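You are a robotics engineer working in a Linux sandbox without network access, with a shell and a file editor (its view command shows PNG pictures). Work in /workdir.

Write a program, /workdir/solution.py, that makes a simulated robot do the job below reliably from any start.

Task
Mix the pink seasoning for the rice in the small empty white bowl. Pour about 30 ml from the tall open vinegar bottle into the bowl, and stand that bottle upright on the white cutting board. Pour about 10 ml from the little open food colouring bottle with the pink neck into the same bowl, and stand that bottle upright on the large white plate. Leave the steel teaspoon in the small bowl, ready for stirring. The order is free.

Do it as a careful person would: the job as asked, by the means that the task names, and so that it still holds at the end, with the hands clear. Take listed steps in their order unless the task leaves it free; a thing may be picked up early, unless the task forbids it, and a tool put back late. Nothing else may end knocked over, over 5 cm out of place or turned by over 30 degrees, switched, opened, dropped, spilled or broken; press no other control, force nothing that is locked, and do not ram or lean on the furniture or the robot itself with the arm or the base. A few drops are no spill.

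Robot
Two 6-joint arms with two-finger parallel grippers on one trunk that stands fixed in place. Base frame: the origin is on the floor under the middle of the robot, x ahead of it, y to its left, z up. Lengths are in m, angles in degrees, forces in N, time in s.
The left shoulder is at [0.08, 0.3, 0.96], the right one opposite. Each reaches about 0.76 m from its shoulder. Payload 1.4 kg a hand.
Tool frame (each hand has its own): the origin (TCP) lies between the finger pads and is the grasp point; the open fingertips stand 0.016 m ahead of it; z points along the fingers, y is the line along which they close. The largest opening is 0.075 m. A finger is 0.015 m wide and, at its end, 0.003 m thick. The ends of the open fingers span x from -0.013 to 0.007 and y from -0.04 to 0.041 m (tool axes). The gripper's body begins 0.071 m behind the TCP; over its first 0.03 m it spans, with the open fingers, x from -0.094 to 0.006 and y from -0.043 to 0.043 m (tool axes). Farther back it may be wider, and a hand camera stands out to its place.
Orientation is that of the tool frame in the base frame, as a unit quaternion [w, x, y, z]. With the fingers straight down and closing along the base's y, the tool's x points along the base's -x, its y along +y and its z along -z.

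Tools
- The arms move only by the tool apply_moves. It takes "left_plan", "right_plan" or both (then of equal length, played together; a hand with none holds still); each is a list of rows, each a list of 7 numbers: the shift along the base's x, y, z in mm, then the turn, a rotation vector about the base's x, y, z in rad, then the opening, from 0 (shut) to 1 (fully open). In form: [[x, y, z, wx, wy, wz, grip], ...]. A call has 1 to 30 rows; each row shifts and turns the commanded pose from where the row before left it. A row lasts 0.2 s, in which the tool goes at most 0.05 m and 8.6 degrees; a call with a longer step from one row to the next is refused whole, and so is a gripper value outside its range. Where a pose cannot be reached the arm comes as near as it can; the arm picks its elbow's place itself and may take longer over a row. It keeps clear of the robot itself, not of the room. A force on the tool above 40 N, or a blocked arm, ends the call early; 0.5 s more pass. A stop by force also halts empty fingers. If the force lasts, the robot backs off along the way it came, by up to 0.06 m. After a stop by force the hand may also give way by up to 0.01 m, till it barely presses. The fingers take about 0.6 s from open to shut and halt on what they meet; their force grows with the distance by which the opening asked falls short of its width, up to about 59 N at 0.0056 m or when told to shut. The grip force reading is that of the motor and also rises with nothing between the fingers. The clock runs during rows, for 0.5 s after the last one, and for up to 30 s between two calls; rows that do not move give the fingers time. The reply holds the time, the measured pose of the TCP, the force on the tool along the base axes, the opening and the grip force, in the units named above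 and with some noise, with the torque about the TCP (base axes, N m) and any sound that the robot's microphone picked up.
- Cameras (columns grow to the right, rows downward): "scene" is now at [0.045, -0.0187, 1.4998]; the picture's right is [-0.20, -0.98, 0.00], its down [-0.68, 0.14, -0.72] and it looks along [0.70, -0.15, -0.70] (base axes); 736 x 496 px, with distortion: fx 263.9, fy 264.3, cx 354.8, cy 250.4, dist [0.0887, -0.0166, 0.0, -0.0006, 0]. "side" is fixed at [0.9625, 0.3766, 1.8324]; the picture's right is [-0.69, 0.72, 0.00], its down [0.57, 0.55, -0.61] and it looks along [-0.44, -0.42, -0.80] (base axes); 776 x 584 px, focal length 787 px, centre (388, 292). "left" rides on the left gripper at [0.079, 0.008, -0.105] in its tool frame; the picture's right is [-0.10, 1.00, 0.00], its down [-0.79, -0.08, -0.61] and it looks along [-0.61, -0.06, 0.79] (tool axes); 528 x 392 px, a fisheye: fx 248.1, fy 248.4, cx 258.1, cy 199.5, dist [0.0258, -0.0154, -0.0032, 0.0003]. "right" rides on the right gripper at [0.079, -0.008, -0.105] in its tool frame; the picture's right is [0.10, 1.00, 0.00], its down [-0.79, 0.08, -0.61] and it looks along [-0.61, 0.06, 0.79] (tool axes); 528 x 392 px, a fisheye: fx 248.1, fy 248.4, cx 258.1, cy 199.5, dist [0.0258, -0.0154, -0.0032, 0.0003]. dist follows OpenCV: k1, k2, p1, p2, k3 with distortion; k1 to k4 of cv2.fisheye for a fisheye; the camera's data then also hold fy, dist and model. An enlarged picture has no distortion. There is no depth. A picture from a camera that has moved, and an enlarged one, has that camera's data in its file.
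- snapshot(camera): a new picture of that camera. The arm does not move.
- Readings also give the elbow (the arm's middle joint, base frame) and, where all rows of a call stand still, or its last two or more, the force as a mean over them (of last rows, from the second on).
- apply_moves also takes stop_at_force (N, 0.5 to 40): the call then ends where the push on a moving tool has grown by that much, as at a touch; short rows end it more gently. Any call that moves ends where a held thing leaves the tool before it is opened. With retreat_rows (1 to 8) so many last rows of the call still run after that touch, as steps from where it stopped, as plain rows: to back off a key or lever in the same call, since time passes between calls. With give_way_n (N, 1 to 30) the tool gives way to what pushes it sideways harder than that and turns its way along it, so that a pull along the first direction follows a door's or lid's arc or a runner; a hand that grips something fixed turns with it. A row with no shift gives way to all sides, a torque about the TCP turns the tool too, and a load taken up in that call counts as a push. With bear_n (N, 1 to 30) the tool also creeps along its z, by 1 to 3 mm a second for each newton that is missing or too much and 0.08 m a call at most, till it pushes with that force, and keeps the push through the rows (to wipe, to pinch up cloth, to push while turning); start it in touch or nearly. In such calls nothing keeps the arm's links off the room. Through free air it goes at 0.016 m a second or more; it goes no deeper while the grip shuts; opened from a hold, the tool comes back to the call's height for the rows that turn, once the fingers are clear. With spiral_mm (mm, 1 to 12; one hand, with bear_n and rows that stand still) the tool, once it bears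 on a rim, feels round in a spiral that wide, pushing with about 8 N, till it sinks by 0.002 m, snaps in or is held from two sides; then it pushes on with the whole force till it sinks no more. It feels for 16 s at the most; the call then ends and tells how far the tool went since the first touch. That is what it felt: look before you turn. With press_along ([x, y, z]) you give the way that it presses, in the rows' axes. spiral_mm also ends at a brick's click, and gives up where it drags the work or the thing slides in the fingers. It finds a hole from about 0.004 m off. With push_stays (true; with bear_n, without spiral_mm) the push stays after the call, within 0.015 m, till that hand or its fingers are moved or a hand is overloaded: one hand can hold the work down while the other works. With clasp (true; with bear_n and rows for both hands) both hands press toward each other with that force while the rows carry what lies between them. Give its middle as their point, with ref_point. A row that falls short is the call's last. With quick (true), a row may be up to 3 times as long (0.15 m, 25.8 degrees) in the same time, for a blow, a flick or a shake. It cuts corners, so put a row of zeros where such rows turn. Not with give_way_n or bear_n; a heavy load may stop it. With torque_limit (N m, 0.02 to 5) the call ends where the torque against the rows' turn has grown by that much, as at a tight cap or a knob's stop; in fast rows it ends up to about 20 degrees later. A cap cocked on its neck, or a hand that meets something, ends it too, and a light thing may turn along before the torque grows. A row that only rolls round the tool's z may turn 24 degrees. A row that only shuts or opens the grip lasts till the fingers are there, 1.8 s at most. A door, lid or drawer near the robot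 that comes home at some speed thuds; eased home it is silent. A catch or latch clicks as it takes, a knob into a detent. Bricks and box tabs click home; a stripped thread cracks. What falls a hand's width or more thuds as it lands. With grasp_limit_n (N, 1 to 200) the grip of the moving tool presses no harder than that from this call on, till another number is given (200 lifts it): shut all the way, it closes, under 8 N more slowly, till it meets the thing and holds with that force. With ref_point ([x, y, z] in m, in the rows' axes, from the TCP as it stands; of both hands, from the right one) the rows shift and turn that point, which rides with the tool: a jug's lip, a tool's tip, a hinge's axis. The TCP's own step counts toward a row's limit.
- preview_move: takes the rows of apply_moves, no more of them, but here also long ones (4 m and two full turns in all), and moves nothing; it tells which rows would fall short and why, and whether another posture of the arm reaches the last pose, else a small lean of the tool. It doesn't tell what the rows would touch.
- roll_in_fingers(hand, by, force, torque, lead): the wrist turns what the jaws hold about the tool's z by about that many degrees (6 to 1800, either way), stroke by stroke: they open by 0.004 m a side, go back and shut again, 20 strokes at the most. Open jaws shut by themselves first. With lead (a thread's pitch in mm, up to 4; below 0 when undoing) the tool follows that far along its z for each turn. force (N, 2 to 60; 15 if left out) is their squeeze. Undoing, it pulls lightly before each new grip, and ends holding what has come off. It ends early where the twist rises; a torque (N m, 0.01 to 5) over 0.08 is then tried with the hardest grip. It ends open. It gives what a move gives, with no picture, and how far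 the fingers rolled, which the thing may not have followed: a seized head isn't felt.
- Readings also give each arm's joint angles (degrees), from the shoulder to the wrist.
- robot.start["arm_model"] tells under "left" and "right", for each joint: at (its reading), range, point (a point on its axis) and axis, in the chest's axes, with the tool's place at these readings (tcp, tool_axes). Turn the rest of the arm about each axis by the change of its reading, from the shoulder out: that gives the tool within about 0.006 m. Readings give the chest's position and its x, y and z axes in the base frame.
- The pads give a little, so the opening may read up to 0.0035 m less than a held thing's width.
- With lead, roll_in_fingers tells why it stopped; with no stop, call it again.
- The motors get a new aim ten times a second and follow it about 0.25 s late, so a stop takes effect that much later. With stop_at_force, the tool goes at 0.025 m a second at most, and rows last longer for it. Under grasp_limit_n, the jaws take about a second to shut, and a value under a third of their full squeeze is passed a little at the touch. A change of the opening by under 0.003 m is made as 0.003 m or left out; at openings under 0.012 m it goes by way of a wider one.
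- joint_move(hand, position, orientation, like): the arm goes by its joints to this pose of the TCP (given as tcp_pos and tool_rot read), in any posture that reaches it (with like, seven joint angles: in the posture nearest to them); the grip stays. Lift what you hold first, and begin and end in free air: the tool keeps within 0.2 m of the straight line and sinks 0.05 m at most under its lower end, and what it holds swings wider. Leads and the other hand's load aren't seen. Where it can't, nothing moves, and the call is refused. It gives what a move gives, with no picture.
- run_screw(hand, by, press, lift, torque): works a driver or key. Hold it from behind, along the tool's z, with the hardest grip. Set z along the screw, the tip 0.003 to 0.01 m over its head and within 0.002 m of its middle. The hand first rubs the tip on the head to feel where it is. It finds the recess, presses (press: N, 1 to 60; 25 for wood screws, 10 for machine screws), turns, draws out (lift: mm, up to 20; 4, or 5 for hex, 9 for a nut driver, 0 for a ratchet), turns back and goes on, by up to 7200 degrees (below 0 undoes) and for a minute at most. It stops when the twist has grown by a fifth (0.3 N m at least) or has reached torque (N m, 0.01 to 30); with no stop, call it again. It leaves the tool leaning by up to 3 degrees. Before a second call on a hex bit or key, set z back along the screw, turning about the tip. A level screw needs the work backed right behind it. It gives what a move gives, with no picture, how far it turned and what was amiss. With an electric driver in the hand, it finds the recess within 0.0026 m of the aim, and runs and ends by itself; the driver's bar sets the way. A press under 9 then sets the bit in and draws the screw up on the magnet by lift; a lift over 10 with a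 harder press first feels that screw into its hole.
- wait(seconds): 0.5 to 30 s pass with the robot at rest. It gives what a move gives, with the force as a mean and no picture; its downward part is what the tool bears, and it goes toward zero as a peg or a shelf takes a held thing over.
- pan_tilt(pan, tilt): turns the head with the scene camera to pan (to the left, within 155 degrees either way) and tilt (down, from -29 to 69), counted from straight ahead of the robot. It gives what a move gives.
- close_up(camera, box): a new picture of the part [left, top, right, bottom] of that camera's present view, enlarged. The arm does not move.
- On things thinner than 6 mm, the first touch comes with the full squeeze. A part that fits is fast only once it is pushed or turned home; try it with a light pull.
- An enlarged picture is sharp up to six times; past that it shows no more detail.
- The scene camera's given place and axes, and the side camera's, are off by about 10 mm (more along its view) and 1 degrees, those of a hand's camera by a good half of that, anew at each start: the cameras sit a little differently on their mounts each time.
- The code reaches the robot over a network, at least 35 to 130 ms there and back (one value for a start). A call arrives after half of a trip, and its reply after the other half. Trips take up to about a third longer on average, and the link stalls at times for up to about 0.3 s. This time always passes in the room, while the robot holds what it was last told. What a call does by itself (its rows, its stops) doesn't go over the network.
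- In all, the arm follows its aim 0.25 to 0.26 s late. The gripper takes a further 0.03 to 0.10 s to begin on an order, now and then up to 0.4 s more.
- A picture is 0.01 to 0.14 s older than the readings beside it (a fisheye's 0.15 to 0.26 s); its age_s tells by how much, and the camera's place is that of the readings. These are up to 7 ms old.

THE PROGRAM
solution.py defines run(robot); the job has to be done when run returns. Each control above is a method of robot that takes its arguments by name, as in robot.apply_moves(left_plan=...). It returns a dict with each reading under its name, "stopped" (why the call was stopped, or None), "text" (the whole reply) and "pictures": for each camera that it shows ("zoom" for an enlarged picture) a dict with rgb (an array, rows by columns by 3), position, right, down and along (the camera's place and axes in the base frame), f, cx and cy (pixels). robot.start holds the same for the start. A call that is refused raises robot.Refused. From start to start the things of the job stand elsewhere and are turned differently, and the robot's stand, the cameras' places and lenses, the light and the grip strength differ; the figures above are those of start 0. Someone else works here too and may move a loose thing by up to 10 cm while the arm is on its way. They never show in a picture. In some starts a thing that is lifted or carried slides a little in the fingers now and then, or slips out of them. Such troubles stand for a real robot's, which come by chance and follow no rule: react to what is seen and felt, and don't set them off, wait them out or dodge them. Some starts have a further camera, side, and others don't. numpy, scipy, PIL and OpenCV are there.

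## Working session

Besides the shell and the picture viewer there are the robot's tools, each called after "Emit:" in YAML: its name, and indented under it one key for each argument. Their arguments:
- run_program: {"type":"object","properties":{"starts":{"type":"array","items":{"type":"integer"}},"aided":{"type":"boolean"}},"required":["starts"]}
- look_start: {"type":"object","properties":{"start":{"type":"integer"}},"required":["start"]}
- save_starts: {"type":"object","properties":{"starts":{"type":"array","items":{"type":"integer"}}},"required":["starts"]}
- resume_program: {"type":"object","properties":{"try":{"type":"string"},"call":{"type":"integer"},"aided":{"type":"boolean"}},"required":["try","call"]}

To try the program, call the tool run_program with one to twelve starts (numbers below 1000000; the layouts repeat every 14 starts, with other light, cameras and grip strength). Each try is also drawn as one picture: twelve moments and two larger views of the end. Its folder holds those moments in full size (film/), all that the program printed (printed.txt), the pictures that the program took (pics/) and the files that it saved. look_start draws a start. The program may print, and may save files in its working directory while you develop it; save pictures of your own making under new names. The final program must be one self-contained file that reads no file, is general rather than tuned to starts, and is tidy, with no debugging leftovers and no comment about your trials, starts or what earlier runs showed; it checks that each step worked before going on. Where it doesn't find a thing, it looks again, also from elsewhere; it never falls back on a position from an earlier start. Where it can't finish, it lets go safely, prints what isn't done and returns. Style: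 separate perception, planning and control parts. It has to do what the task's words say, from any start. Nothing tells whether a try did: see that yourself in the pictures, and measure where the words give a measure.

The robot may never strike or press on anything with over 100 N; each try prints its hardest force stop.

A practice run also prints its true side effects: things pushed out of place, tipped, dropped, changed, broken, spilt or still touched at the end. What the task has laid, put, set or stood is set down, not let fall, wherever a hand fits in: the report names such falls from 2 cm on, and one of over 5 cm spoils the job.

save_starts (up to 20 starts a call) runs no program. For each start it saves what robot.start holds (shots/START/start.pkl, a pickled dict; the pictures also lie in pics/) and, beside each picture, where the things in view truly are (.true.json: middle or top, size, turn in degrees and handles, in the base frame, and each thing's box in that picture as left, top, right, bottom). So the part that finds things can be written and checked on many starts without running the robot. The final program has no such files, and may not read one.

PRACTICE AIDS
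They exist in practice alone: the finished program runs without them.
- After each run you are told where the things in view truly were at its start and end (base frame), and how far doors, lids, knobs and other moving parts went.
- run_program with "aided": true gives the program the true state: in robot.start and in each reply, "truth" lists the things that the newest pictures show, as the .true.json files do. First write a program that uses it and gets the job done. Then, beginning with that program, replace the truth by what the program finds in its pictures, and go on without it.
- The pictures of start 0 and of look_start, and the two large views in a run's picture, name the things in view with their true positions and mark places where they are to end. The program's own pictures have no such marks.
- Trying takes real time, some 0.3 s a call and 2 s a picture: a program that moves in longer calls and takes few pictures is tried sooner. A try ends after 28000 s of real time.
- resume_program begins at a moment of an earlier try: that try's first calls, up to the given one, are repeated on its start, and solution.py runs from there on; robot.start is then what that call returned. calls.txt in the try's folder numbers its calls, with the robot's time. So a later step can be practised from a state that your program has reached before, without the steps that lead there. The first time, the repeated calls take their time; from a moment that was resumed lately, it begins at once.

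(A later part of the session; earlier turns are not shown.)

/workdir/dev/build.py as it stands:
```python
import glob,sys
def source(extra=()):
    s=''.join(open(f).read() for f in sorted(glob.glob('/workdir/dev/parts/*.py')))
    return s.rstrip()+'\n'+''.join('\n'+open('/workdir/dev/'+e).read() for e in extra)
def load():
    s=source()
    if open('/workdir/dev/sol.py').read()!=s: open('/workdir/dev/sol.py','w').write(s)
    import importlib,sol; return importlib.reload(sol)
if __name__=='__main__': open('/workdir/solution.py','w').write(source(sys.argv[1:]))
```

```bash
cd /workdir/dev; cat parts/30_planning.py
```

```text
# ======================================================================================
# Planning
# ======================================================================================

HEADINGS = np.arange(-180, 180, 7.5)
APPROACH_SLOPE = 32          # the hand comes down on a bottle this steeply
STATIONS = (0.13, 0.11, 0.06, 0.0)  # where it stops and looks on the way in
HOVER = 0.03                 # a held bottle starts and ends its travel this high
POUR_REST, POUR_READY = 60, 70  # tilts of a bottle: drawn back, and with the lip in its place
POUR_FIRST, POUR_END = 82, 95   # tilts between which a part-filled bottle begins to run
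EXTRA_CARRY = 2.0            # cost of standing a bottle down and taking it up once more
SPOON_HOVER = 0.06


@dataclass
class Load:
    """A thing in the hand, with its pose in the tool frame."""
    name: str
    hold: np.ndarray
    width: float
    opening: float  # how far the fingers open to take or leave it
    cost: float = 0.0
    secure: bool = True

    def tool_for(self, pose):
        return pose @ inv(self.hold)


@dataclass
class Pour:
    """A way to tip a bottle about its lip. Its fields may be arrays of candidates."""
    bottle: Bottle
    bowl: np.ndarray
    toward: float   # heading of the mouth
    twist: float    # 0 with the hand on top of the bottle
    above: float    # height of the lip over the rim
    dx: float       # the lip's offset from the middle of the bowl
    dy: float
    aside: tuple = (0, 0, 0)  # how far it draws back between pours

    def lip(self):
        return (shift(*place(self.bowl)) @ shift(self.dx, self.dy) @ turn(Z, self.toward)
                @ shift(-0.004, 0, BOWL_RIM + self.above))

    def pose(self, angle):
        lift = self.bottle.height * np.maximum(np.cos(np.radians(angle)) - 0.17, 0)
        back = np.clip((POUR_READY - angle) / (POUR_READY - POUR_REST), 0, 1)
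        return (shift(*(back * part for part in self.aside)) @ self.lip() @ shift(z=lift) @ turn(Y, angle)
                @ shift(-self.bottle.mouth, 0, -self.bottle.height) @ turn(Z, self.twist))


def bottle_loads(bottle):
    return [Load(bottle.name, inv(shift(beyond, 0, height) @ turn(Y, pitch) @ LEVEL_TOOL),
                 2 * bottle.radius, min(2 * bottle.radius + 0.028, OPENING), cost)
            for beyond, height, pitch, cost in bottle.grips]


def centred(hold, bottle):
    """The pose that a bottle takes when the fingers shut on it."""
    middle = hold @ shift(z=bottle.stripes[1])
    axis = middle[:3, 2]
    return stepped(middle, [0, -middle[1, 3], 0], np.cross(axis, axis * [1, 0, 1])) @ shift(z=-bottle.stripes[1])


def slip_between(a, b):
    """How far a thing has slid (m) and turned (degrees) in the fingers from one hold to another."""
    return norm(place(inv(a)) - place(inv(b))), tilt(inv(a) @ b)


def is_secure(hold, bottle):
    """Tells whether the fingers are well round the bottle, neither at its edge nor too deep."""
    beyond, _, height = place(inv(hold))
    pitch = tilt(hold) - 90
    return (-0.014 < beyond < 0.017 and abs(height - bottle.grips[0][1]) < 0.016 + 0.05 * bottle.height
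            and abs(pitch - bottle.grips[0][2]) < 20)


def stand_off(stand, distance):
    """The frame of a standing bottle, drawn back along the way that the hand comes in."""
    slope = np.radians(APPROACH_SLOPE)
    return stand @ shift(-np.cos(slope) * distance, 0, np.sin(slope) * distance)


def park_pose(hand):
    outward = turn(Z, 60 if hand == "left" else -60)
    return shift(*SHOULDER[hand]) @ outward @ shift(0.38, 0, 0.22) @ turn(Y, 12) @ LEVEL_TOOL


def cheapest(cost):
    index = np.unravel_index(np.argmin(cost), cost.shape)
    return cost[index], index


@dataclass
class Planner:
    """Chooses poses and routes for one hand among the things."""
    hand: str
    as_read: Callable  # from the hand's true poses to those that its joints have to take
    things: dict
    eye: np.ndarray    # where the scene camera is

    def without(self, *names):
        return replace(self, things={name: pose for name, pose in self.things.items() if name not in names})

    # ---- costs ----

    def arm_balls(self, joints, opening):
        parts = (FOREARM_BALLS, WRIST_BALLS, hand_balls(opening))
        centres = [carry(pose, balls[:, :3]) for pose, balls in zip(links(self.hand, joints), parts)]
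        return np.concatenate(centres, -2), np.concatenate(parts)[:, 3]

    def gap_to_things(self, centres, radii):
        x, y, z = np.moveaxis(centres.astype(np.float32), -1, 0)
        gap = np.full(x.shape, np.inf, np.float32)
        for name in self.things.keys() & BULK.keys():
            for along, height, ring, thickness in BULK[name]:
                cx, cy, cz = place(self.things[name] @ shift(along, 0, height)).tolist()
                out = np.sqrt((x - cx) ** 2 + (y - cy) ** 2) - ring
                np.minimum(gap, np.sqrt(out ** 2 + (z - cz) ** 2) - thickness, out=gap)
        return (gap - radii).min(-1)

    def gap_to_counter(self, centres, radii):
        ground = COUNTER + BOARD_TOP * on_board(self.things["board"], centres, -0.01)
        return (centres[..., 2] - ground - radii).min(-1)

    @staticmethod
    def load_balls(load, tools):
        balls = np.array([(x, 0, z, thickness) for x, z, _, thickness in BULK[load.name]])
        return carry(tools @ load.hold, balls[:, :3]), balls[:, 3]

    @staticmethod
    def tightness(gap, scale, least=0.0):
        return np.where(gap > least, 3 * np.exp(-np.maximum(gap, 0) / scale), np.inf)

    def cost(self, tools, opening, load=None, low_tips=False):
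        """Cost of ways (..., step, 4, 4): it grows near obstacles and joint limits."""
        joints, room = joints_for(self.hand, tools)
        room_as_read = joints_for(self.hand, self.as_read(tools))[1].min(-1)
        cost = (self.tightness(room.min(-1), 7, least=2) + 3 * np.exp(-np.maximum(room_as_read, -20) / 7)) / 2
        able = np.isfinite(cost)
        if able.any():
            centres, radii = self.arm_balls(joints[able], opening)
            gap = self.gap_to_things(centres, radii)
            if load:
                gap = np.minimum(gap, self.gap_to_things(*self.load_balls(load, tools[able])))
            solid = radii > (0.0085 if low_tips else 0)
            under = self.gap_to_counter(centres[..., solid, :], radii[solid])
            cost[able] += (self.tightness(gap.min(-1), 0.012, least=0.002)
                           + self.tightness(under.min(-1), 0.006))
        return cost

    # ---- bottles ----

    def stands(self, load, spots):
        """Poses (spot, heading) in which the hand takes or leaves a bottle, and their costs."""
        stands = shift(*np.transpose(spots))[:, None] @ turn(Z, HEADINGS)
        free = self.without(load.name)
        way_in = stand_off(stands[..., None, :, :], np.array([0, 0.03, 0.06, 0.095, STATIONS[0]]))
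        way_up = shift(z=HOVER) @ stands[..., None, :, :]
        cost = free.cost(load.tool_for(np.concatenate([way_in, way_up], -3)), load.opening)
        aslant = (HEADINGS - heading(spots - SHOULDER[self.hand])[:, None] + 180) % 360 - 180
        return stands, cost + 0.3 * (aslant / 60) ** 2

    def pick(self, load):
        stands, cost = self.stands(load, place(self.things[load.name])[None])
        cost, index = cheapest(cost)
        return cost + load.cost, stands[index]

    def goal_spots(self, bottle):
        """Spots on the bottle's board or plate, and what each costs for being off the middle."""
        if bottle.goal == "board":
            x, y = grid(np.arange(-0.07, 0.071, 0.014), np.arange(-0.1, 0.101, 0.025))
            spare, top = BOARD_SIZE[0] / 2 - np.abs(x) - bottle.radius - 0.015, BOARD_TOP
        else:
            x, y = grid(*[np.arange(-0.024, 0.025, 0.008)] * 2)
            spare, top = PLATE_FLAT - np.hypot(x, y) - bottle.radius, PLATE_TOP
        spots = carry(self.things[bottle.goal], np.stack([x, y, top + 0 * x], -1))
        cost = self.tightness(spare, 0.012, least=0.015) + (np.hypot(x, y) / 0.12) ** 2
        return spots[np.isfinite(cost)], cost[np.isfinite(cost)]

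    def put(self, bottle, load):
        spots, edge = self.goal_spots(bottle)
        stands, cost = self.stands(load, spots)
        crowd = self.without(bottle.name, bottle.goal).gap_to_things(spots[:, None], bottle.radius)
        cost, index = cheapest(cost + (edge + self.tightness(crowd, 0.012, least=0.015))[:, None])
        return cost, stands[index]

    def put_for(self, other, bottle, load):
        """A free spot on the counter from which the other planner's hand can take the bottle up."""
        x, y = grid(np.arange(0.43, 0.65, 0.03), np.arange(-0.2, 0.3, 0.03))
        spots = np.stack([x, y, COUNTER + 0 * x], -1)
        gap = self.without(bottle.name).gap_to_things(spots[:, None] + [0, 0, 0.01], bottle.radius)
        free = (gap > 0.025) & ~on_board(self.things["board"], spots, -bottle.radius - 0.02)
        for name, radius in (("plate", PLATE_RADIUS), ("bowl", BOWL_RADIUS)):
            free &= apart(shift(x, y), self.things[name]) > radius + bottle.radius + 0.025
        if not free.any():
            return np.inf, None
        stands, cost = self.stands(load, spots[free])
        onward = other.stands(bottle_loads(bottle)[0], spots[free])[1].min(-1)
        cost, index = cheapest(cost + onward[:, None])
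        return cost, stands[index]

    def pour_cost(self, pour, load):
        angles = np.array([POUR_REST, 65, POUR_READY, 80, 88, POUR_END])
        return self.without(load.name).cost(load.tool_for(pour.pose(angles)), load.width, load)

    def pour(self, bottle, load):
        """A pour that keeps the hand off the bowl and the stream, and the pool in sight."""
        toward, twist, above, nearer = grid(HEADINGS, np.arange(-70, 71, 10),
                                            (0.03, 0.038, 0.046, 0.056), (0, 0.015))
        dx, dy, _ = circle(nearer, 0, heading(SHOULDER[self.hand] - place(self.things["bowl"]))).T
        choices = toward, twist, above, dx, dy
        pours = Pour(bottle, self.things["bowl"], *(values[:, None] for values in choices))
        cost = self.pour_cost(pours, load)
        able = np.flatnonzero(np.isfinite(cost))
        cost[able] += self.tightness(self.gap_to_stream(bottle, load, twist[able]), 0.004, least=0.006)
        cost[able] += self.pool_hidden(load.tool_for(pours.pose(POUR_REST)[able, 0]), load) ** 2
        cost += 40 * (above - 0.03) + 50 * nearer + (twist / 70) ** 4
        cost, index = cheapest(cost)
        pour = Pour(bottle, self.things["bowl"], *(values[index] for values in choices))
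        return cost, replace(pour, aside=self.drawn_back(pour, load))

    @staticmethod
    def gap_to_stream(bottle, load, twist):
        """How far beside the stream the edge of the lower finger passes the bottle's mouth."""
        edge = carry(inv(load.hold), FINGER_EDGE)
        beyond_axis = np.interp(bottle.height, edge[:, 2], edge[:, 0])
        angle = np.radians(np.abs(twist))
        return bottle.radius * np.cos(angle) - beyond_axis * np.sin(angle)

    def drawn_back(self, pour, load):
        """How far the bottle draws back between pours, to leave the pool in full view."""
        asides = np.array(grid(*[np.arange(-0.06, 0.061, 0.015)] * 2, (0, 0.02, 0.04)))
        pours = replace(pour, aside=asides[..., None])
        cost = self.pour_cost(pours, load) + 200 * (asides ** 2).sum(0)
        cost += 6 * self.pool_hidden(load.tool_for(pours.pose(POUR_REST)[:, 0]), load)
        return asides[:, np.argmin(cost)]

    def pool_hidden(self, tools, load):
        """The part of the pool's edge that arm and bottle hide from the scene camera."""
        arm = self.arm_balls(joints_for(self.hand, tools)[0], load.width)
        held = self.load_balls(load, tools)
        centres, radii = np.concatenate([arm[0], held[0]], -2), np.concatenate([arm[1], held[1]])
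        bowl = place(self.things["bowl"])
        sights = bowl + circle(0.038, 0.017, heading(bowl - self.eye) + np.arange(-110, 111, 10)) - self.eye
        offsets = centres - self.eye
        along = offsets @ (sights / norm(sights, axis=-1, keepdims=True)).T
        aside = (offsets ** 2).sum(-1, keepdims=True) - along ** 2
        return (aside < (radii[:, None] + 0.004) ** 2).any(-2).mean(-1)

    # ---- spoon ----

    def lay(self, load):
        """The spoon's pose in the bowl: scoop on the floor, handle just over the rim."""
        toward, slope, roll = grid(HEADINGS, (41, 46, 52, 58), np.arange(-45, 46, 15))
        poses = (shift(*place(self.things["bowl"])) @ turn(Z, toward) @ shift(-0.014, 0, BOWL_FLOOR + 0.004)
                 @ turn(Y, -slope) @ turn(X, roll) @ shift(z=-0.008))
        tools = load.tool_for(shift(z=np.array([0, 0.03, SPOON_HOVER])) @ poses[:, None])
        cost = self.without("spoon").cost(tools, 0.02) + (slope - 40) * 0.04 + (roll / 40) ** 2
        cost, index = cheapest(cost)
        return cost, poses[index]

    def take_spoon(self):
        """A grip on the handle, fingertips on the counter, with which the spoon can be laid."""
        options = []
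        for along, toward, pitch in zip(*grid((0.072, 0.095, 0.112), (0, 180), np.arange(46, 111, 8))):
            lean = np.arange(-30, 31, 6)
            grips = (shift(along) @ turn(X, lean) @ turn(Z, toward) @ turn(Y, pitch) @ LEVEL_TOOL
                     @ shift(z=-0.016))
            tools = shift(z=np.array([0, 0.03, SPOON_HOVER])) @ (self.things["spoon"] @ grips)[:, None]
            for opening, narrow in ((0.036, 0), (0.024, 1.5)):
                cost, index = cheapest(self.without("spoon").cost(tools, opening, low_tips=True) + (lean / 12) ** 2)
                cost += narrow + ((pitch - 80) / 50) ** 2 + ((along - 0.095) / 0.018) ** 2
                options.append((cost, Load("spoon", inv(grips[index]), 0.008, opening)))
        best = np.inf, None
        for cost, load in sorted(options, key=lambda option: option[0]):
            if cost < best[0]:
                best = min(best, (cost + self.lay(load)[0], load), key=lambda option: option[0])
        return best

    def spoon_lookouts(self, load, camera):
        """Poses near the grip, in the spoon's frame, from which the hand's camera sees the whole spoon.

        The shiny handle may look like the counter from one of them, and stand out from the next.
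        """
        along, up = np.arange(-0.06, 0.061, 0.01), np.array([[0.085], [0.11], [SPOON_HOVER], [0.135]])
        poses = load.tool_for(shift(along, 0, up))
        ends = carry(inv(poses), place(shift(np.array([-0.02, SPOON_LENGTH + 0.02]))))
        cut_off = ~camera.shows(camera.pixels(ends)).all(-1)
        cost = self.without("spoon").cost((self.things["spoon"] @ poses)[:, :, None], load.opening, low_tips=True)
        cost += 6 * cut_off + 300 * along ** 2
        return [poses[k, cost[k].argmin()] for k in range(len(up)) if np.isfinite(cost[k].min())]

    def lookouts(self):
        """Poses from which the hand's camera looks down on the counter, the easiest first."""
        x, y = grid((0.46, 0.58), np.arange(-0.3, 0.31, 0.15))
        toward, pitch, height = grid(HEADINGS, (75, 90), (0.12, 0.17))
        tools = (shift(x, y, COUNTER)[:, None] @ turn(Z, toward) @ shift(0.03, 0, height)
                 @ turn(Y, pitch) @ LEVEL_TOOL)
        cost = self.cost(tools[:, :, None], OPENING)
        return [tools[k, cost[k].argmin()] for k in np.argsort(cost.min(1)) if cost[k].min() < 2]

    # ---- travel ----

    def route(self, start, goal, opening, load=None):
        """Joint angles from start to goal, by way of poses above, nearer the shoulder or beside them."""
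        for asides in (((0,), (0,)), ((0,), (-0.1, 0.1)), ((-0.1, 0.1), (0,)), ((-0.1, 0.1), (-0.1, 0.1))):
            cost, corners = self.best_route((start, goal), asides, opening, load)
            if np.isfinite(cost):
                return corners
        raise Setback(f"no free way for the {self.hand} arm")

    def best_route(self, poses, asides, opening, load):
        ends, vias = [], []
        for end, aside in zip(poses, asides):
            back, aside, up = grid((0, 0.08, 0.16), aside, (0, 0.04, 0.08, 0.13, 0.19))
            detours = carry(turn(Z, heading(place(end) - SHOULDER[self.hand])), place(shift(-back, aside, up)))
            joints, room = joints_for(self.hand, np.concatenate([[end], shift(*detours.T) @ end]))
            ends.append(joints[0])
            vias.append(joints[room > min(room[0], 3) - 1e-6])
        first, second = grid(range(len(vias[0])), range(len(vias[1])))
        corners = np.stack(np.broadcast_arrays(ends[0], vias[0][first], vias[1][second], ends[1]), 1)
        legs = [corners[:, [k]] + (corners[:, [k + 1]] - corners[:, [k]]) * np.linspace(0, 1, count)[:, None]
                for k, count in enumerate((6, 24, 6))]
        joints = np.concatenate(legs, 1)
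        free = self.without(load.name) if load else self
        centres, radii = free.arm_balls(joints, opening)
        tools = links(self.hand, joints)[2]
        gap = np.minimum(free.gap_to_things(centres, radii), free.gap_to_counter(centres, radii))
        cost = np.abs(np.diff(corners, axis=1)).max(-1).sum(-1) / 100
        if load:
            held = self.load_balls(load, tools)
            gap = np.minimum(gap, np.minimum(free.gap_to_things(*held), free.gap_to_counter(*held)))
            cost += np.maximum(tilt(tools @ load.hold).max(-1) - POUR_REST - 5, 0) * 0.3 * (load.name in BOTTLES)
        least = min(gap[0, 0], gap[0, -1], 0.008) - 0.004
        cost += 3 * self.tightness(gap.min(-1), 0.015, least) + 6 * np.exp(-np.maximum(gap, 0) / 0.02).mean(-1)
        cost, index = cheapest(cost)
        return cost, corners[index]


@dataclass
class Errand:
    """One grip on a bottle: which hand takes it, how, and whether that hand is to pour."""
    cost: float
    hand: str
    load: Load
    stand: np.ndarray
    pours: bool


def plan_errand(planners, bottle, to_pour):
    """The next grip on a bottle. Where one hand cannot do all, it passes the bottle on."""
    options = []
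    for hand, planner in planners.items():
        for load in bottle_loads(bottle):
            rest = min(planner.put(bottle, load)[0], 2 * EXTRA_CARRY if to_pour else np.inf)
            rest += planner.pour(bottle, load)[0] if to_pour else 0
            options.append((hand, load, *planner.pick(load), rest))
    errands = []
    for hand, load, cost, stand, rest in options:
        passed_on = 2 * EXTRA_CARRY + min(option[-1] for option in options if option[0] != hand)
        errands.append(Errand(cost + min(rest, passed_on), hand, load, stand, to_pour and rest <= passed_on))
    return min(errands, key=lambda errand: errand.cost)


class Dosing:
    """Keeps count of what a bottle has given, and chooses the tilt of each short pour."""

    def __init__(self, bottle):
        self.bottle, self.before, self.poured = bottle, None, 0.0
        self.angles = dict.fromkeys(HANDS, POUR_FIRST)  # the hands do not feel a tilt alike

    @property
    def on_target(self):
        return self.poured > 0.93 * self.bottle.dose

    @property
    def near_enough(self):
        """Too little is missing to take the bottle up again."""
        return self.poured > 0.85 * self.bottle.dose

    def note(self, volume):
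        """Takes in the bowl's content, and gives how much it has gained."""
        self.before = volume if self.before is None else self.before
        gain, self.poured = volume - self.before - self.poured, volume - self.before
        return max(gain, 0)

    def advance(self, hand, gain):
        """Sets the next tilt from what the last pour has yielded."""
        bottle = self.bottle
        wanted = np.clip(0.6 * (bottle.dose - self.poured), 0.12 * bottle.dose, 0.3 * bottle.dose)
        self.angles[hand] += (gain + (wanted - gain) / bottle.drains) / bottle.per_degree

    def back_off(self, hand, degrees):
        """The tilt is no longer sure by this much."""
        self.angles[hand] = max(self.angles[hand] - degrees, POUR_FIRST)
```

```bash
cd /workdir/dev; sed -n 1,330p parts/20_perception.py
```

```text
# ======================================================================================
# Perception
# ======================================================================================

class View:
    """A picture with its camera: lens data, and the camera's pose (x right, y down, z ahead)."""

    def __init__(self, picture, pose=None):
        self.picture = picture
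        self.rgb = np.asarray(picture["rgb"], np.float32)
        self.focal = np.array([picture["f"], picture.get("fy", picture["f"])], float)
        self.centre = np.array([picture["cx"], picture["cy"]], float)
        self.pose = self.given_pose(picture) if pose is None else pose

    @staticmethod
    def given_pose(picture):
        pose = shift(*picture["position"])
        axes = np.array([picture["right"], picture["down"], picture["along"]], float)
        pose[:3, :3] = Rotation.from_matrix(axes.T).as_matrix()
        return pose

    def pixels(self, points):
        local = (points - place(self.pose)) @ self.pose[:3, :3]
        aside, ahead = local[..., :2], local[..., 2:]
        k = self.picture.get("dist")
        if self.picture.get("model") == "fisheye":
            out = np.maximum(norm(aside, axis=-1, keepdims=True), 1e-9)
            angle = np.arctan2(out, ahead)
            flat = aside / out * angle * np.polyval([*k[::-1], 1], angle ** 2)
        else:
            flat = aside / np.maximum(ahead, 1e-3)
            if k is not None:
                flat = flat * np.polyval([k[4], k[1], k[0], 1], (flat ** 2).sum(-1, keepdims=True))
        return flat * self.focal + self.centre

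    def shows(self, pixels):
        return ((pixels > 1) & (pixels < np.subtract(self.rgb.shape[1::-1], 2))).all(-1)

    def sample(self, image, points):
        """The values of an image of this view at the given points of the room."""
        pixels = self.pixels(points)
        return map_coordinates(image, (pixels[..., 1], pixels[..., 0]), order=1, mode="nearest")

    def box_round(self, points):
        """The box round these points, cut to the picture."""
        pixels = self.pixels(points).reshape(-1, 2)
        size = np.array(self.rgb.shape[1::-1])
        low = np.clip(pixels.min(0), 0, size - 24)
        return [int(value) for value in (*low, *np.clip(pixels.max(0), low + 24, size))]


def joined(views, focal=900.0):
    """One picture from enlarged parts of the same camera's view."""
    corners = np.array([(np.array([(0, 0), view.rgb.shape[1::-1]]) - view.centre) / view.focal for view in views])
    low, high = corners[:, 0].min(0) * focal, corners[:, 1].max(0) * focal
    size = tuple(int(value) for value in high - low)
    total = np.zeros((*size[::-1], 4), np.float32)
    for view in views:
        scale = focal / view.focal
        matrix = np.c_[np.diag(scale), -low - view.centre * scale]
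        inside = np.pad(np.ones(np.subtract(view.rgb.shape[:2], 2), np.float32), 1)
        weight = cv2.distanceTransform(inside.astype(np.uint8), cv2.DIST_L1, 3)[..., None]
        total += cv2.warpAffine(np.concatenate([view.rgb * weight, weight], -1), matrix, size)
    rgb = total[..., :3] / np.maximum(total[..., 3:], 1e-3)
    return View({"rgb": rgb, "f": focal, "cx": -low[0], "cy": -low[1]}, views[0].pose)


# ---- general tools: find a shape roughly in a plan view, then fit its lines exactly ----

def brightness(view):
    return np.log(view.rgb.mean(-1) + 10)


def tint(view, absorbed):
    """How much darker one colour channel is than both others: green for pink, blue for yellow."""
    others = np.delete(view.rgb, absorbed, -1).min(-1)
    return np.log((others + 30) / (view.rgb[..., absorbed] + 30))


def best_of(matches):
    return max(matches, key=lambda match: match[0])


def blurred(image, cells):
    return cv2.GaussianBlur(image, (0, 0), cells)


class PlanView:
    """What a camera sees on one level, laid out as a map of a part of the counter."""

    def __init__(self, view, z, area, margin, cell):
        self.cell = cell
        x, y = (np.arange(low - margin, high + margin, cell) for low, high in area.T)
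        self.points = np.stack(np.broadcast_arrays(x[:, None], y, z), -1)
        self.searched = ((self.points[..., :2] >= area[0]) & (self.points[..., :2] <= area[1])).all(-1)
        self.pixels = view.pixels(self.points).astype(np.float32)
        self.inside = view.shows(self.pixels)

    def of(self, image):
        return cv2.remap(image, self.pixels, None, cv2.INTER_LINEAR, borderMode=cv2.BORDER_REPLICATE)

    def best_match(self, evidence, parts, turns=(0,)):
        """The score and pose at which the weakest part of a shape fits best.

        A part is two sets of points: where there should be evidence, and where there should not.
        """
        half = int(max(norm(points, axis=1).max() for part in parts for points in part) / self.cell) + 2
        evidence = evidence.astype(np.float32)
        best = -np.inf, None
        for angle in turns:
            score = np.where(self.searched, np.inf, -1)
            for part in parts:
                kernel = np.zeros((2 * half + 1,) * 2, np.float32)
                for points, sign in zip(part, (1, -1)):
                    cells = np.rint(carry(turn(Z, angle), points)[:, :2] / self.cell).astype(int) + half
                    np.add.at(kernel, tuple(cells.T), sign / len(points))
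                score = np.minimum(score, cv2.filter2D(evidence, -1, kernel, borderType=cv2.BORDER_CONSTANT))
            index = np.unravel_index(score.argmax(), score.shape)
            if score[index] > best[0]:
                best = score[index], shift(*self.points[index][:2], COUNTER) @ turn(Z, angle)
        return best


@dataclass
class Lines:
    """Lines on a thing, in its frame: points and their directions.

    With a width they are stripes brighter than both sides; without, edges brighter on the left.
    """
    points: np.ndarray
    directions: np.ndarray
    width: float = 0.0
    contrast: float = 0.02

    @staticmethod
    def arcs(radius, z, degrees, *look):
        return Lines(circle(radius, z, degrees), circle(1, 0, degrees + 90), *look)


def trace(view, images, lines, pose, reach):
    """Looks across each point of the lines: where the line truly is, its normal, and if it was found.

    At each point the image counts in which the line is clearest.
    """
    points = carry(pose, lines.points)
    pixels = view.pixels(points)
    along = view.pixels(points + 1e-4 * lines.directions @ pose[:3, :3].T) - pixels
    scale = norm(view.pixels(points + 1e-4 * view.pose[:3, 1]) - pixels, axis=-1, keepdims=True) / 1e-4
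    normals = along[:, ::-1] * [-1, 1] / norm(along, axis=-1, keepdims=True) * scale
    step = 0.0002
    side = max(int(lines.width / step), 4)
    offsets = np.arange(-int(reach / step) - side, int(reach / step) + side + 1) * step
    across = pixels[:, None] + normals[:, None] * offsets[:, None]
    values = [map_coordinates(image, (across[..., 1], across[..., 0]), order=1, mode="nearest") for image in images]
    values = gaussian_filter1d(values, side / 3)
    before, middle, after = values[..., :-2 * side], values[..., side:-side], values[..., 2 * side:]
    response = (middle - np.maximum(before, after) if lines.width else before - after).max(0)
    offsets = offsets[side:-side]
    best = (response * (1 - 0.4 * (offsets / reach) ** 2)).argmax(1)
    near = np.abs(offsets - offsets[best, None]) < side * step
    peak = np.maximum(response - 0.6 * response[np.arange(len(best)), best, None], 0) * near + 1e-12
    offset = (peak * offsets).sum(1) / peak.sum(1)
    found = (response[np.arange(len(best)), best] > lines.contrast) & view.shows(pixels)
    return pixels + normals * offset[:, None], normals / scale ** 2, found


def nudged(pose, change):
    """The pose shifted (m) and turned (degrees) in its own frame."""
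    return pose @ stepped(np.eye(4), change[:3], np.radians(change[3:]))


def robust_fit(misses, values, noise, outlier):
    """Values that make the misses small. Each value is expected within about 1 of zero."""
    unit = np.eye(len(values))
    for _ in range(6):
        miss = misses(values)
        slopes = np.array([(misses(values + 1e-4 * step) - miss) / 1e-4 for step in unit])
        weighted = slopes / (1 + (miss / outlier) ** 2) ** 2 / noise ** 2
        values = values - np.linalg.solve(weighted @ slopes.T + unit, weighted @ miss + values)
    return values


def fit_lines(view, images, lines_at, start, spread, reaches, expected=None):
    """Fits a thing's pose to its lines. Gives the pose and, line by line, which points were seen.

    The spread tells how far each of the six freedoms may plausibly lie from the expected pose.
    """
    expected = start if expected is None else expected
    move, spin = step_between(np.eye(4), inv(expected) @ start)
    spread = np.asarray(spread, float)
    change = np.r_[move, np.degrees(spin)] / np.maximum(spread, 1e-9) * (spread > 0)
    for reach in reaches:
        pose = nudged(expected, change * spread)
        traces = [(lines.points, *trace(view, images, lines, pose, reach)) for lines in lines_at(pose)]
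        points, targets, normals, found = (np.concatenate(column) for column in zip(*traces))

        def misses(values):
            pixels = view.pixels(carry(nudged(expected, values * spread), points))
            return ((pixels - targets) * normals).sum(-1) * found

        change = robust_fit(misses, change, 0.0004, reach / 2)
    seen = found & (np.abs(misses(change)) < reaches[-1] / 2)
    return nudged(expected, change * spread), np.split(seen, np.cumsum([len(part[0]) for part in traces])[:-1])


# ---- the things, as the scene camera sees them ----

WORK_AREA = np.array([(0.30, -0.55), (0.80, 0.55)])

ROUND = np.arange(0, 360, 10)


def area_round(pose, reach):
    return place(pose)[:2] + np.array([[-reach], [reach]])


def middle_of(name, pose):
    return pose @ shift(SPOON_LENGTH / 2) if name == "spoon" else pose


def rim_lines(radius, z):
    return Lines.arcs(radius, z, np.arange(0, 360, 4.0))


def board_lines():
    x, y = BOARD_SIZE / 2
    part = np.linspace(-0.85, 0.85, 24)
    sides = [(turn(Z, angle), out, long) for angle, out, long in ((0, x, y), (90, y, x), (180, x, y), (270, y, x))]
    points = [carry(side, place(shift(out, part * long, BOARD_TOP))) for side, out, long in sides]
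    return Lines(np.concatenate(points), np.repeat([side[:3, 1] for side, _, _ in sides], len(part), 0))


OUTLINES = {"bowl": rim_lines(BOWL_RADIUS, BOWL_RIM), "plate": rim_lines(PLATE_RADIUS, PLATE_RIM),
            "board": board_lines()}


def outline(name, eye, pose):
    """The edge of the board, plate or bowl; of the bowl also its body, as far as it stands out below the rim."""
    eye, lines = carry(inv(pose), eye[None])[0], [OUTLINES[name]]
    for radius, z, slopes in BOWL_BENDS if name == "bowl" else ():
        limits = np.arccos(np.clip((radius + np.multiply(slopes, eye[2] - z)) / norm(eye[:2]), -1, 1))
        arc = np.degrees(np.linspace(*limits, 8))
        lines.append(Lines.arcs(radius, z, heading(eye) + np.r_[arc, -arc]))
    return lines


def whiteness(view, name):
    """Images that set a white thing off from its ground; the bowl is a little blue as well."""
    light, blue = brightness(view), np.log((view.rgb[..., 2] + 10) / (view.rgb[..., 0] + 10))
    return [light, light + 2 * blue] if name == "bowl" else [light]


def fit_outline(view, name, pose, spread, reaches):
    """How much of an outline is seen close to a pose, and where exactly."""
    pose, seen = fit_lines(view, whiteness(view, name), lambda pose: outline(name, place(view.pose), pose),
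                           pose, spread, reaches)
    return np.concatenate(seen).mean(), pose


def on_counter(view, name, pose):
    """The pose on the counter that lies on the same line of sight."""
    height = OUTLINES[name].points[0, 2]
    eye, sight = place(view.pose), place(pose @ shift(z=height)) - place(view.pose)
    middle = eye + sight * (COUNTER + height - eye[2]) / sight[2]
    return shift(*middle[:2], COUNTER) @ turn(Z, heading(pose[:3, 0]))


def find_outline(view, name, area):
    """The board, plate or bowl, by its outline. The camera's distance is not taken for exact."""
    lines, lights = OUTLINES[name], whiteness(view, name)
    size, height = norm(lines.points[0, :2]), lines.points[0, 2]
    fits = []
    for nearer in (-0.018, 0.0, 0.018, 0.036):
        plan = PlanView(view, COUNTER + height + nearer, area, size + 0.05, 0.001 + size / 45)
        inward = np.cross([0, 0, 1], lines.directions) * 1.5 * plan.cell
        for light in lights:
            relief = blurred(plan.of(light), 0.8) - blurred(plan.of(light), 3)
            pose = plan.best_match(np.tanh(relief / 0.025), [(lines.points + inward, lines.points - inward)],
                                   np.arange(-90, 90, 2.5) if name == "board" else (0,))[1]
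            fits.append(fit_outline(view, name, shift(z=nearer) @ pose, (0.03, 0.03, 0.02, 0, 0, 10),
                                    (4 * plan.cell, 0.006, 0.004 if name == "bowl" else 0.006)))
    seen, pose = best_of(fits)
    return seen, on_counter(view, name, pose)


def find_ring(view, bottle, area, foot):
    """An upright bottle with its foot at the given height, by its neck ring."""
    radius, height = bottle.ring
    plan = PlanView(view, foot + height, area, 0.03, 0.001)
    colour = blurred(plan.of(tint(view, bottle.absorbs)), 0.8)
    thin = cv2.morphologyEx(colour, cv2.MORPH_TOPHAT, np.ones((9, 9), np.uint8))
    beside = np.r_[circle(radius - 0.006, 0, ROUND), circle(radius + 0.006, 0, ROUND)]
    score, pose = plan.best_match(np.tanh(thin / 0.2), [(circle(radius, 0, ROUND), beside)])
    return score, shift(z=foot - COUNTER) @ pose


def find_cap(view, bottle, area, hidden):
    plan = PlanView(view, COUNTER + 0.012, area, 0.035, 0.002)
    colour = np.tanh(np.maximum(plan.of(tint(view, bottle.absorbs)), 0) / 0.4) * (plan.of(hidden) == 0)
    top = np.r_[circle(0.4 * bottle.mouth, 0, ROUND), circle(bottle.mouth, 0, ROUND)]
    return plan.best_match(colour, [(top, circle(bottle.mouth + 0.016, 0, ROUND))])


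def spoon_parts():
    """Both flanks of the scoop, the handle and its end, about the middle of the spoon."""
    x, y = grid(np.arange(-0.016, SPOON_LENGTH + 0.018, 0.001), np.arange(-0.03, 0.0301, 0.001))
    scoop = (np.hypot((x - 0.022) / 0.022, y / 0.0145) - 1) * 0.0145
    handle = np.hypot(x - np.clip(x, 0.04, SPOON_LENGTH - 0.003), y) - 0.003
    clear = (np.minimum(scoop, handle) > 0.006) & (np.minimum(scoop, handle) < 0.014)
    parts = [((scoop < 0) & (side * y > 0.005), clear & (x < 0.065)) for side in (1, -1)]
    parts += [((handle < 0) & (x > 0.05), clear & (x > 0.05)),
              ((handle < 0) & (x > 0.11), clear & (x > SPOON_LENGTH))]
    points = place(shift(x - SPOON_LENGTH / 2, y))
    return [(points[on], points[off]) for on, off in parts]


def covered(view, things):
    """Where in the picture these things are."""
    mask = np.zeros(view.rgb.shape[:2], np.uint8)
    for name in things:
        points = (OUTLINES[name].points * 1.05 if name == "board" else
                  np.concatenate([circle(r + thickness + 0.002, z, ROUND) for _, z, r, thickness in BULK[name]]))
        pixels = np.clip(view.pixels(carry(things[name], points)), -4000, 4000)
        cv2.fillConvexPoly(mask, cv2.convexHull(pixels.astype(np.int32)), 1)
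    return mask


def find_spoon(view, area, hidden, turns=range(0, 360, 6)):
    """The spoon on the counter, by its glints and dark reflections on the even grey ground."""
    plan = PlanView(view, COUNTER + 0.006, area, SPOON_LENGTH / 2 + 0.02, 0.0015)
```

```bash
cd /workdir/dev; sed -n 331,650p parts/20_perception.py
```

```text
    light = plan.of(blurred(brightness(view), 0.5))
    glitter = np.sqrt(blurred((blurred(light, 0.5) - blurred(light, 1.6)) ** 2, 1))
    ground = np.log(cv2.medianBlur(plan.of(view.rgb).astype(np.uint8), 31) + 10.0)
    ground -= np.median(ground[plan.searched & plan.inside], 0)
    bare = (np.ptp(ground, axis=-1) < 0.1) & (ground.mean(-1) > -0.6) & (plan.of(hidden) == 0) & plan.inside
    glitter /= np.clip(5 * np.median(glitter[plan.searched]), 0.015, 0.04)
    score, pose = plan.best_match(np.where(bare, np.tanh(glitter), 0.35), spoon_parts(), turns)
    return score, pose @ shift(-SPOON_LENGTH / 2)


def refit_outline(view, name, pose, free=False):
    """Follows an outline from a known pose. If free, distance and tilt are fitted too,
    which takes out the camera's own error."""
    spread = (0.02, 0.02, 0.02, 0.7, 0.7, 0) if free else (0.005, 0.005, 0.001, 0, 0, 1)
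    return fit_outline(view, name, pose, spread, (0.006, 0.003, 0.0015 if name == "bowl" else 0.003))


def pool_covered(view, bowl):
    """The part of the dark pool's middle in which something bright is seen."""
    level, green = 0.02, view.rgb[..., 1]
    x, y = grid(*[np.arange(-0.032, 0.0321, 0.001)] * 2)
    points = place(shift(x, y, level))[np.hypot(x, y) < 0.032]
    eye = carry(inv(bowl), place(view.pose)[None])[0]
    at_rim = points + (eye - points) * (BOWL_RIM - level) / (eye[2] - level)
    in_sight = points[norm(at_rim[:, :2], axis=-1) < BOWL_RADIUS - 0.008]
    wall = np.median(view.sample(green, carry(bowl, circle(*BOWL_INSIDE[-1], ROUND))))
    return (view.sample(green, carry(bowl, in_sight)) > 0.45 * wall).mean()


def volume_up_to(level):
    z = np.linspace(BOWL_INSIDE[0, 1], level, 400)
    return 1e6 * np.pi * (np.interp(z[1:], *BOWL_INSIDE.T[::-1]) ** 2 * np.diff(z)).sum()


def pool_volume(view, bowl):
    """The coloured liquid in the bowl, from how far it reaches up the far and side walls. None if unclear."""
    angles = heading(place(bowl) - place(view.pose)) + np.arange(-110, 111, 4)
    radii = np.arange(0.008, BOWL_INSIDE[-1, 0], 0.0001)
    walls = circle(radii, np.interp(radii, *BOWL_INSIDE.T), angles[:, None])
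    green = gaussian_filter1d(view.sample(view.rgb[..., 1], carry(bowl, walls)), 2, axis=1)
    profile = np.median(green, 0) / np.percentile(green, 85)
    if profile[:40].mean() > 0.5:
        return 0.0
    near = np.abs(radii - radii[np.argmax(profile > 0.5)]) < 0.004
    shores = []
    for line in green[:, near]:
        steepest = (line[10:] - line[:-10]).argmax() + 5
        darkest = line[:steepest].argmin()
        dry = line[steepest:steepest + 30].max()
        shores.append(radii[near][darkest + np.argmax(line[darkest:] > 0.9 * line[darkest] + 0.1 * dry)])
    across = circle(1, 0, angles)[:, :2]

    def misses(values):
        return np.median(shores) + 0.01 * values[0] + 0.0005 * across @ values[1:] - shores

    values = robust_fit(misses, np.zeros(3), 0.001, 0.0015)
    if profile.max() < 0.5 or (np.abs(misses(values)) < 0.001).mean() < 0.4:
        return None
    return volume_up_to(np.interp(np.median(shores) + 0.01 * values[0], *BOWL_INSIDE.T) + DARK_FROM)


# ---- the things, as a hand camera sees them; poses are in the tool frame ----

def fingertips(views):
    """Pixels of both fingertips in each of two pictures that differ only in the opening."""
    first, second = (blurred(brightness(view), 1) for view in views)
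    change = first - second - np.median(first - second)
    tips = []
    for darker in (-change, change):
        mask = (darker > 0.3 * np.percentile(darker, 98)).astype(np.uint8)
        mask = cv2.morphologyEx(mask, cv2.MORPH_OPEN, np.ones((3, 3), np.uint8))
        _, labels, stats, _ = cv2.connectedComponentsWithStats(mask)
        parts = sorted((top, k) for k, (_, top, _, _, size) in enumerate(stats) if k and size > mask.size / 300)
        tips += sorted((np.nonzero(labels[top:top + 5] == k)[1].mean(), top) for top, k in parts[:2])
    return np.array(tips, float)


def camera_mount(views, widths, nominal):
    """Where the camera truly sits on the hand, from where it sees the fingertips. None if unclear."""
    seen = fingertips(views)
    tips = np.array([(0.006, side * (width / 2 + 0.0017), 0.0155) for width in widths for side in (-1, 1)])
    spread = np.array([0.007, 0.007, 0.007, 0.7, 0.7, 0.7])
    if seen.shape != (4, 2):
        return None

    def misses(values):
        return (View(views[0].picture, nudged(nominal, values * spread)).pixels(tips) - seen).ravel()

    values = robust_fit(misses, np.zeros(6), 1.0, 100)
    return nudged(nominal, values * spread) if np.abs(misses(values)).max() < 3 and norm(values) < 5 else None


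def fingers_in(view, opening):
    """Where in the picture the fingers are."""
    mask = np.zeros(view.rgb.shape[:2], np.uint8)
    x, out, z = np.array([(0.008, -0.002, 0.018), (0.008, 0.006, 0.018), (0.008, -0.002, -0.05),
                          (0.008, 0.03, -0.05), (-0.09, -0.002, -0.05), (-0.05, -0.002, -0.03)]).T
    for side in (1, -1):
        pixels = view.pixels(place(shift(x, side * (opening / 2 + out), z)))
        cv2.fillConvexPoly(mask, cv2.convexHull(pixels.astype(np.int32)), 1)
    return cv2.dilate(mask, np.ones((int(0.04 * view.focal[0]) | 1,) * 2, np.uint8))


def bottle_lines(bottle, eye, pose):
    """Arcs of the label's two stripes and the neck ring, and the stripes' ends at the outline.

    They are given about the middle of the upper stripe, which is near where the bottle is gripped.
    Where the palm may hide the near side of the ring, its far side is taken.
    """
    local = carry(inv(pose), eye[None])[0]
    low, ring = np.subtract((bottle.stripes[0], bottle.ring[1]), bottle.stripes[1])
    span = np.degrees(np.arccos(min(bottle.radius / norm(local[:2]), 0.9))) * np.array([-1, 1])
    facing = heading(local) + np.linspace(*(0.85 * span), 24)
    sight = place(pose @ shift(z=ring)) - eye
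    behind_palm = sight[0] < 0 and eye[2] - sight[2] * eye[0] / sight[0] < -0.045
    arcs = [Lines.arcs(radius, z, degrees, 0.003, 0.03) for radius, z, degrees in (
        (bottle.radius, low, facing), (bottle.radius, 0, facing), (bottle.ring[0], ring, facing + 180 * behind_palm))]
    ends = [Lines(circle(bottle.radius - 0.0014, z, heading(local) + span), np.array([(0, 0, 1), (0, 0, -1)]))
            for z in (low, 0)]
    return arcs + 4 * ends


def find_bottle(view, bottle, expected, held):
    """How well a bottle's two clearest arcs are seen near where it is expected, and its pose."""
    expected, eye = expected @ shift(z=bottle.stripes[1]), place(view.pose)
    per_mm = 0.001 * view.focal[0] / norm(place(expected) - eye)
    colour = blurred(tint(view, bottle.absorbs), 0.5 * per_mm)
    thin = cv2.morphologyEx(colour, cv2.MORPH_TOPHAT, np.ones((int(9 * per_mm) | 1,) * 2, np.uint8))
    evidence = blurred(np.tanh(np.maximum(thin - 0.02, 0) / 0.08), 0.8 * per_mm)
    if held:
        x, z, pitch = grid(np.arange(-0.021, 0.022, 0.003), np.arange(-0.05, 0.051, 0.002), np.arange(-36, 37, 2))
        changes, spread = shift(x, 0, z) @ turn(Y, pitch), (0.012, 0.003, 0.03, 2, 15, 0)
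    else:
        x, y, z, roll = grid(np.arange(-0.056, 0.057, 0.008), np.arange(-0.06, 0.061, 0.004),
                             np.arange(-0.044, 0.045, 0.002), (-4, 0, 4))
        changes, spread = shift(x, y, z) @ turn(X, roll), (0.03, 0.03, 0.03, 3, 3, 0)
    score = np.exp(-(norm(place(changes), axis=-1) / 0.1) ** 2 - (tilt(changes) / 80) ** 2)
    for lines, floor in zip(bottle_lines(bottle, eye, expected), (0.1, 0.1, 0.4)):
        on, over, under = (carry(expected @ changes, lines.points[1::3] + (0, 0, up)) for up in (0, 0.004, -0.004))
        line = view.sample(evidence, on) - np.maximum(view.sample(evidence, over), view.sample(evidence, under))
        score *= floor + np.where(view.shows(view.pixels(on)), np.maximum(line, 0), 0.15).mean(-1)
    fits, ends = [], place(shift(z=np.array([-0.4, 0.4]) * bottle.height))
    for _ in range(8):
        start = changes[score.argmax()]
        score[norm(carry(changes, ends) - carry(start, ends), axis=-1).max(-1) < 0.008] = 0
        pose, seen = fit_lines(view, [colour], lambda pose: bottle_lines(bottle, eye, pose), expected @ start, spread,
                               (0.004, 0.003, 0.002, 0.0015), expected)
        arcs = np.mean(seen[:3], 1)
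        fits.append((arcs.sum() + np.median(arcs) + 0.5 * np.mean(seen[3:]), np.median(arcs), pose))
    _, seen, pose = best_of(fits)
    return seen, pose @ shift(z=-bottle.stripes[1])


# ---- the cameras ----

CLEAR = {"board": 0.72, "plate": 0.7, "bowl": 0.6, "vinegar": 0.4, "colouring": 0.34,
         "pink cap": 0.36, "yellow cap": 0.36, "spoon": 0.45}  # scores from which a thing counts as seen
HEAD_POSES = ((0, 48), (16, 52), (-16, 52), (0, 42))


class Scene:
    """Where the things are, as the scene camera sees them."""

    def __init__(self, link):
        self.link = link
        self.things = {}
        self.offsets = {}    # from this camera's places to each hand's
        self.sightings = {}  # what a hand's camera has found and this one has yet to confirm
        self.wide = self.exact_bowl = None

    def turn_head(self, pan, down):
        self.link.call("pan_tilt", pan=pan, tilt=down)
        self.wide, self.exact_bowl = View(self.link.snapshot("scene")), None

    def offset(self, hand):
        """A hand that has not looked for itself yet goes by what the other has found."""
        return self.offsets.get(hand, next(iter(self.offsets.values()), np.eye(4)))

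    def for_hand(self, hand):
        return {name: self.offset(hand) @ pose for name, pose in self.things.items()}

    def agree(self, hand, name, pose):
        """Takes in that a hand's camera finds the thing at this pose.

        Well off its expected place it may have been moved, so this camera has to see it as well.
        """
        self.sightings[name] = hand, pose
        known = middle_of(name, self.things[name])
        if apart(middle_of(name, pose), self.offset(hand) @ known) > 0.015:
            score, now = self.find(self.overview(), name, area_round(known, 0.04))
            if score < CLEAR[name] or apart(middle_of(name, now), known) > 0.008:
                raise Setback(f"the {name} is not quite where it was expected")
        self.match_sighting(name)

    def match_sighting(self, name):
        if name in self.sightings:
            hand, pose = self.sightings.pop(name)
            self.offsets[hand] = shift(*place(middle_of(name, pose) - middle_of(name, self.things[name]))[:2])

    def support(self, pose):
        """What a bottle at this place stands on, and at which height."""
        if apart(pose, self.things["plate"]) < PLATE_FLAT:
            return "plate", COUNTER + PLATE_TOP
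        if on_board(self.things["board"], place(pose)[None], 0.02)[0]:
            return "board", COUNTER + BOARD_TOP
        return "counter", COUNTER

    def enlarge(self, points):
        return View(self.link.close_up("scene", self.wide.box_round(points)))

    def overview(self):
        halves = [[(0.31, a, COUNTER), (0.31, b, COUNTER), (0.96, a, COUNTER), (0.96, b, COUNTER),
                   (0.82, b, COUNTER + 0.22)] for a, b in ((0.52, -0.02), (0.02, -0.52))]
        return joined([self.enlarge(np.array(corners)) for corners in halves])

    def find(self, view, name, area):
        if name in OUTLINES:
            return find_outline(view, name, area + [(0, 0), (0.1 * (name == "board"), 0)])
        if name in BOTTLES:
            pose = find_ring(view, BOTTLES[name], area, COUNTER)[1]
            foot = self.support(pose)[1] if {"plate", "board"} <= self.things.keys() else COUNTER
            return find_ring(view, BOTTLES[name], area_round(pose, 0.02), foot)
        over = ("bowl", *BOTTLES) if name in CAPS else CLEAR.keys() - {"spoon"}
        hidden = covered(view, {other: self.things[other] for other in over if other in self.things})
        return find_cap(view, CAPS[name], area, hidden) if name in CAPS else find_spoon(view, area, hidden)

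    def update(self, view, names, area=WORK_AREA):
        """Finds the named things anew. Gives those that are not seen."""
        unseen = []
        for name in names:
            score, pose = self.find(view, name, area)
            if score > CLEAR[name]:
                self.things[name] = pose
                self.match_sighting(name)
            else:
                unseen.append(name)
        return unseen

    def view_of(self, name):
        size = norm(OUTLINES[name].points[:, :2], axis=1).max() + 0.025
        return self.enlarge(carry(self.things[name], circle(size, np.array([[0], [0.06]]), ROUND)))

    def check_unmoved(self, name):
        """Makes sure that the board, plate or bowl is still in its place; a part of it may be hidden."""
        view = self.view_of(name)
        seen, pose = refit_outline(view, name, self.things[name], free=True)
        if seen < 0.35 or apart(on_counter(view, name, pose), self.things[name]) > 0.012:
            raise Setback(f"the {name} is not seen where it was")

    def bowl_in_full_view(self):
        view = self.view_of("bowl")
        seen, self.exact_bowl = refit_outline(view, "bowl", self.things["bowl"], free=True)
        if seen < CLEAR["bowl"]:
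            raise Setback("the bowl is not in clear view")
        return view

    def pool(self):
        """How much liquid is in the bowl, which has been seen in full view and must not have moved."""
        view = self.view_of("bowl")
        seen, bowl = refit_outline(view, "bowl", self.exact_bowl)
        if seen < 0.3 or apart(bowl, self.exact_bowl) > 0.005:
            raise Setback("the bowl is not seen where it was")
        return pool_volume(view, bowl)

    def spoon_in_bowl(self):
        view = self.bowl_in_full_view()
        return pool_covered(view, self.exact_bowl) > 0.04


class HandCamera:
    """The camera on an arm's hand."""

    def __init__(self, link, arm):
        self.link, self.arm = link, arm
        picture = link.snapshot(arm.hand)
        self.wide = View(picture, inv(arm.reading()) @ View.given_pose(picture))

    def look(self, points=None):
        """A view in the tool frame: enlarged round the points, if they fill only a part of it."""
        box = None if points is None else self.wide.box_round(points)
        if box is None or box[3] - box[1] > 290:
            return View(self.link.snapshot(self.arm.hand), self.wide.pose)
        return View(self.link.close_up(self.arm.hand, box), self.wide.pose)

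    def look_at_fingertips(self):
        return self.look(place(shift(*grid((-0.03, 0.03), (-0.065, 0.065), (-0.01, 0.03)))))

    def calibrate(self, views, widths):
        mount = camera_mount(views, widths, self.wide.pose)
        self.wide.pose = self.wide.pose if mount is None else mount
        return mount is not None

    def room_view(self, points=None):
        """A view in the base frame, and where the fingers are in it."""
        view = self.look(None if points is None else carry(inv(self.arm.pose()), points))
        return View(view.picture, self.arm.pose() @ view.pose), fingers_in(view, self.arm.width())

    def bottle(self, bottle, expected, held, margin=0.02):
        """The bottle's pose in the tool frame."""
        for extra in (margin, margin + 0.018):
            side = bottle.radius + extra
            frame = place(shift(0, *grid((-side, side), (bottle.stripes[0] - extra, bottle.ring[1] + extra))))
            seen, pose = find_bottle(self.look(carry(expected, frame)), bottle, expected, held)
            if seen > 0.55:
                return pose
        raise Setback(f"the {self.arm.hand} hand's camera does not find the {bottle.name} bottle")

    def spoon(self, expected):
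        """The pose of the spoon on the counter, in the base frame. None if it is not clearly seen."""
        around = place(shift(*grid((-0.04, SPOON_LENGTH + 0.05), (-0.06, 0.06))))
        view, hidden = self.room_view(carry(expected, around))
        score, pose = find_spoon(view, area_round(middle_of("spoon", expected), 0.045), hidden,
                                 heading(expected[:3, 0]) + np.arange(-18, 19, 2))
        return pose if score > 0.38 else None
```

```bash
cd /workdir/dev; python3 build.py dbg.py; python3 -c "import ast;ast.parse(open('/workdir/solution.py').read())"; cd /workdir; python3 -c "import solution"
```

```text
(no output)
```

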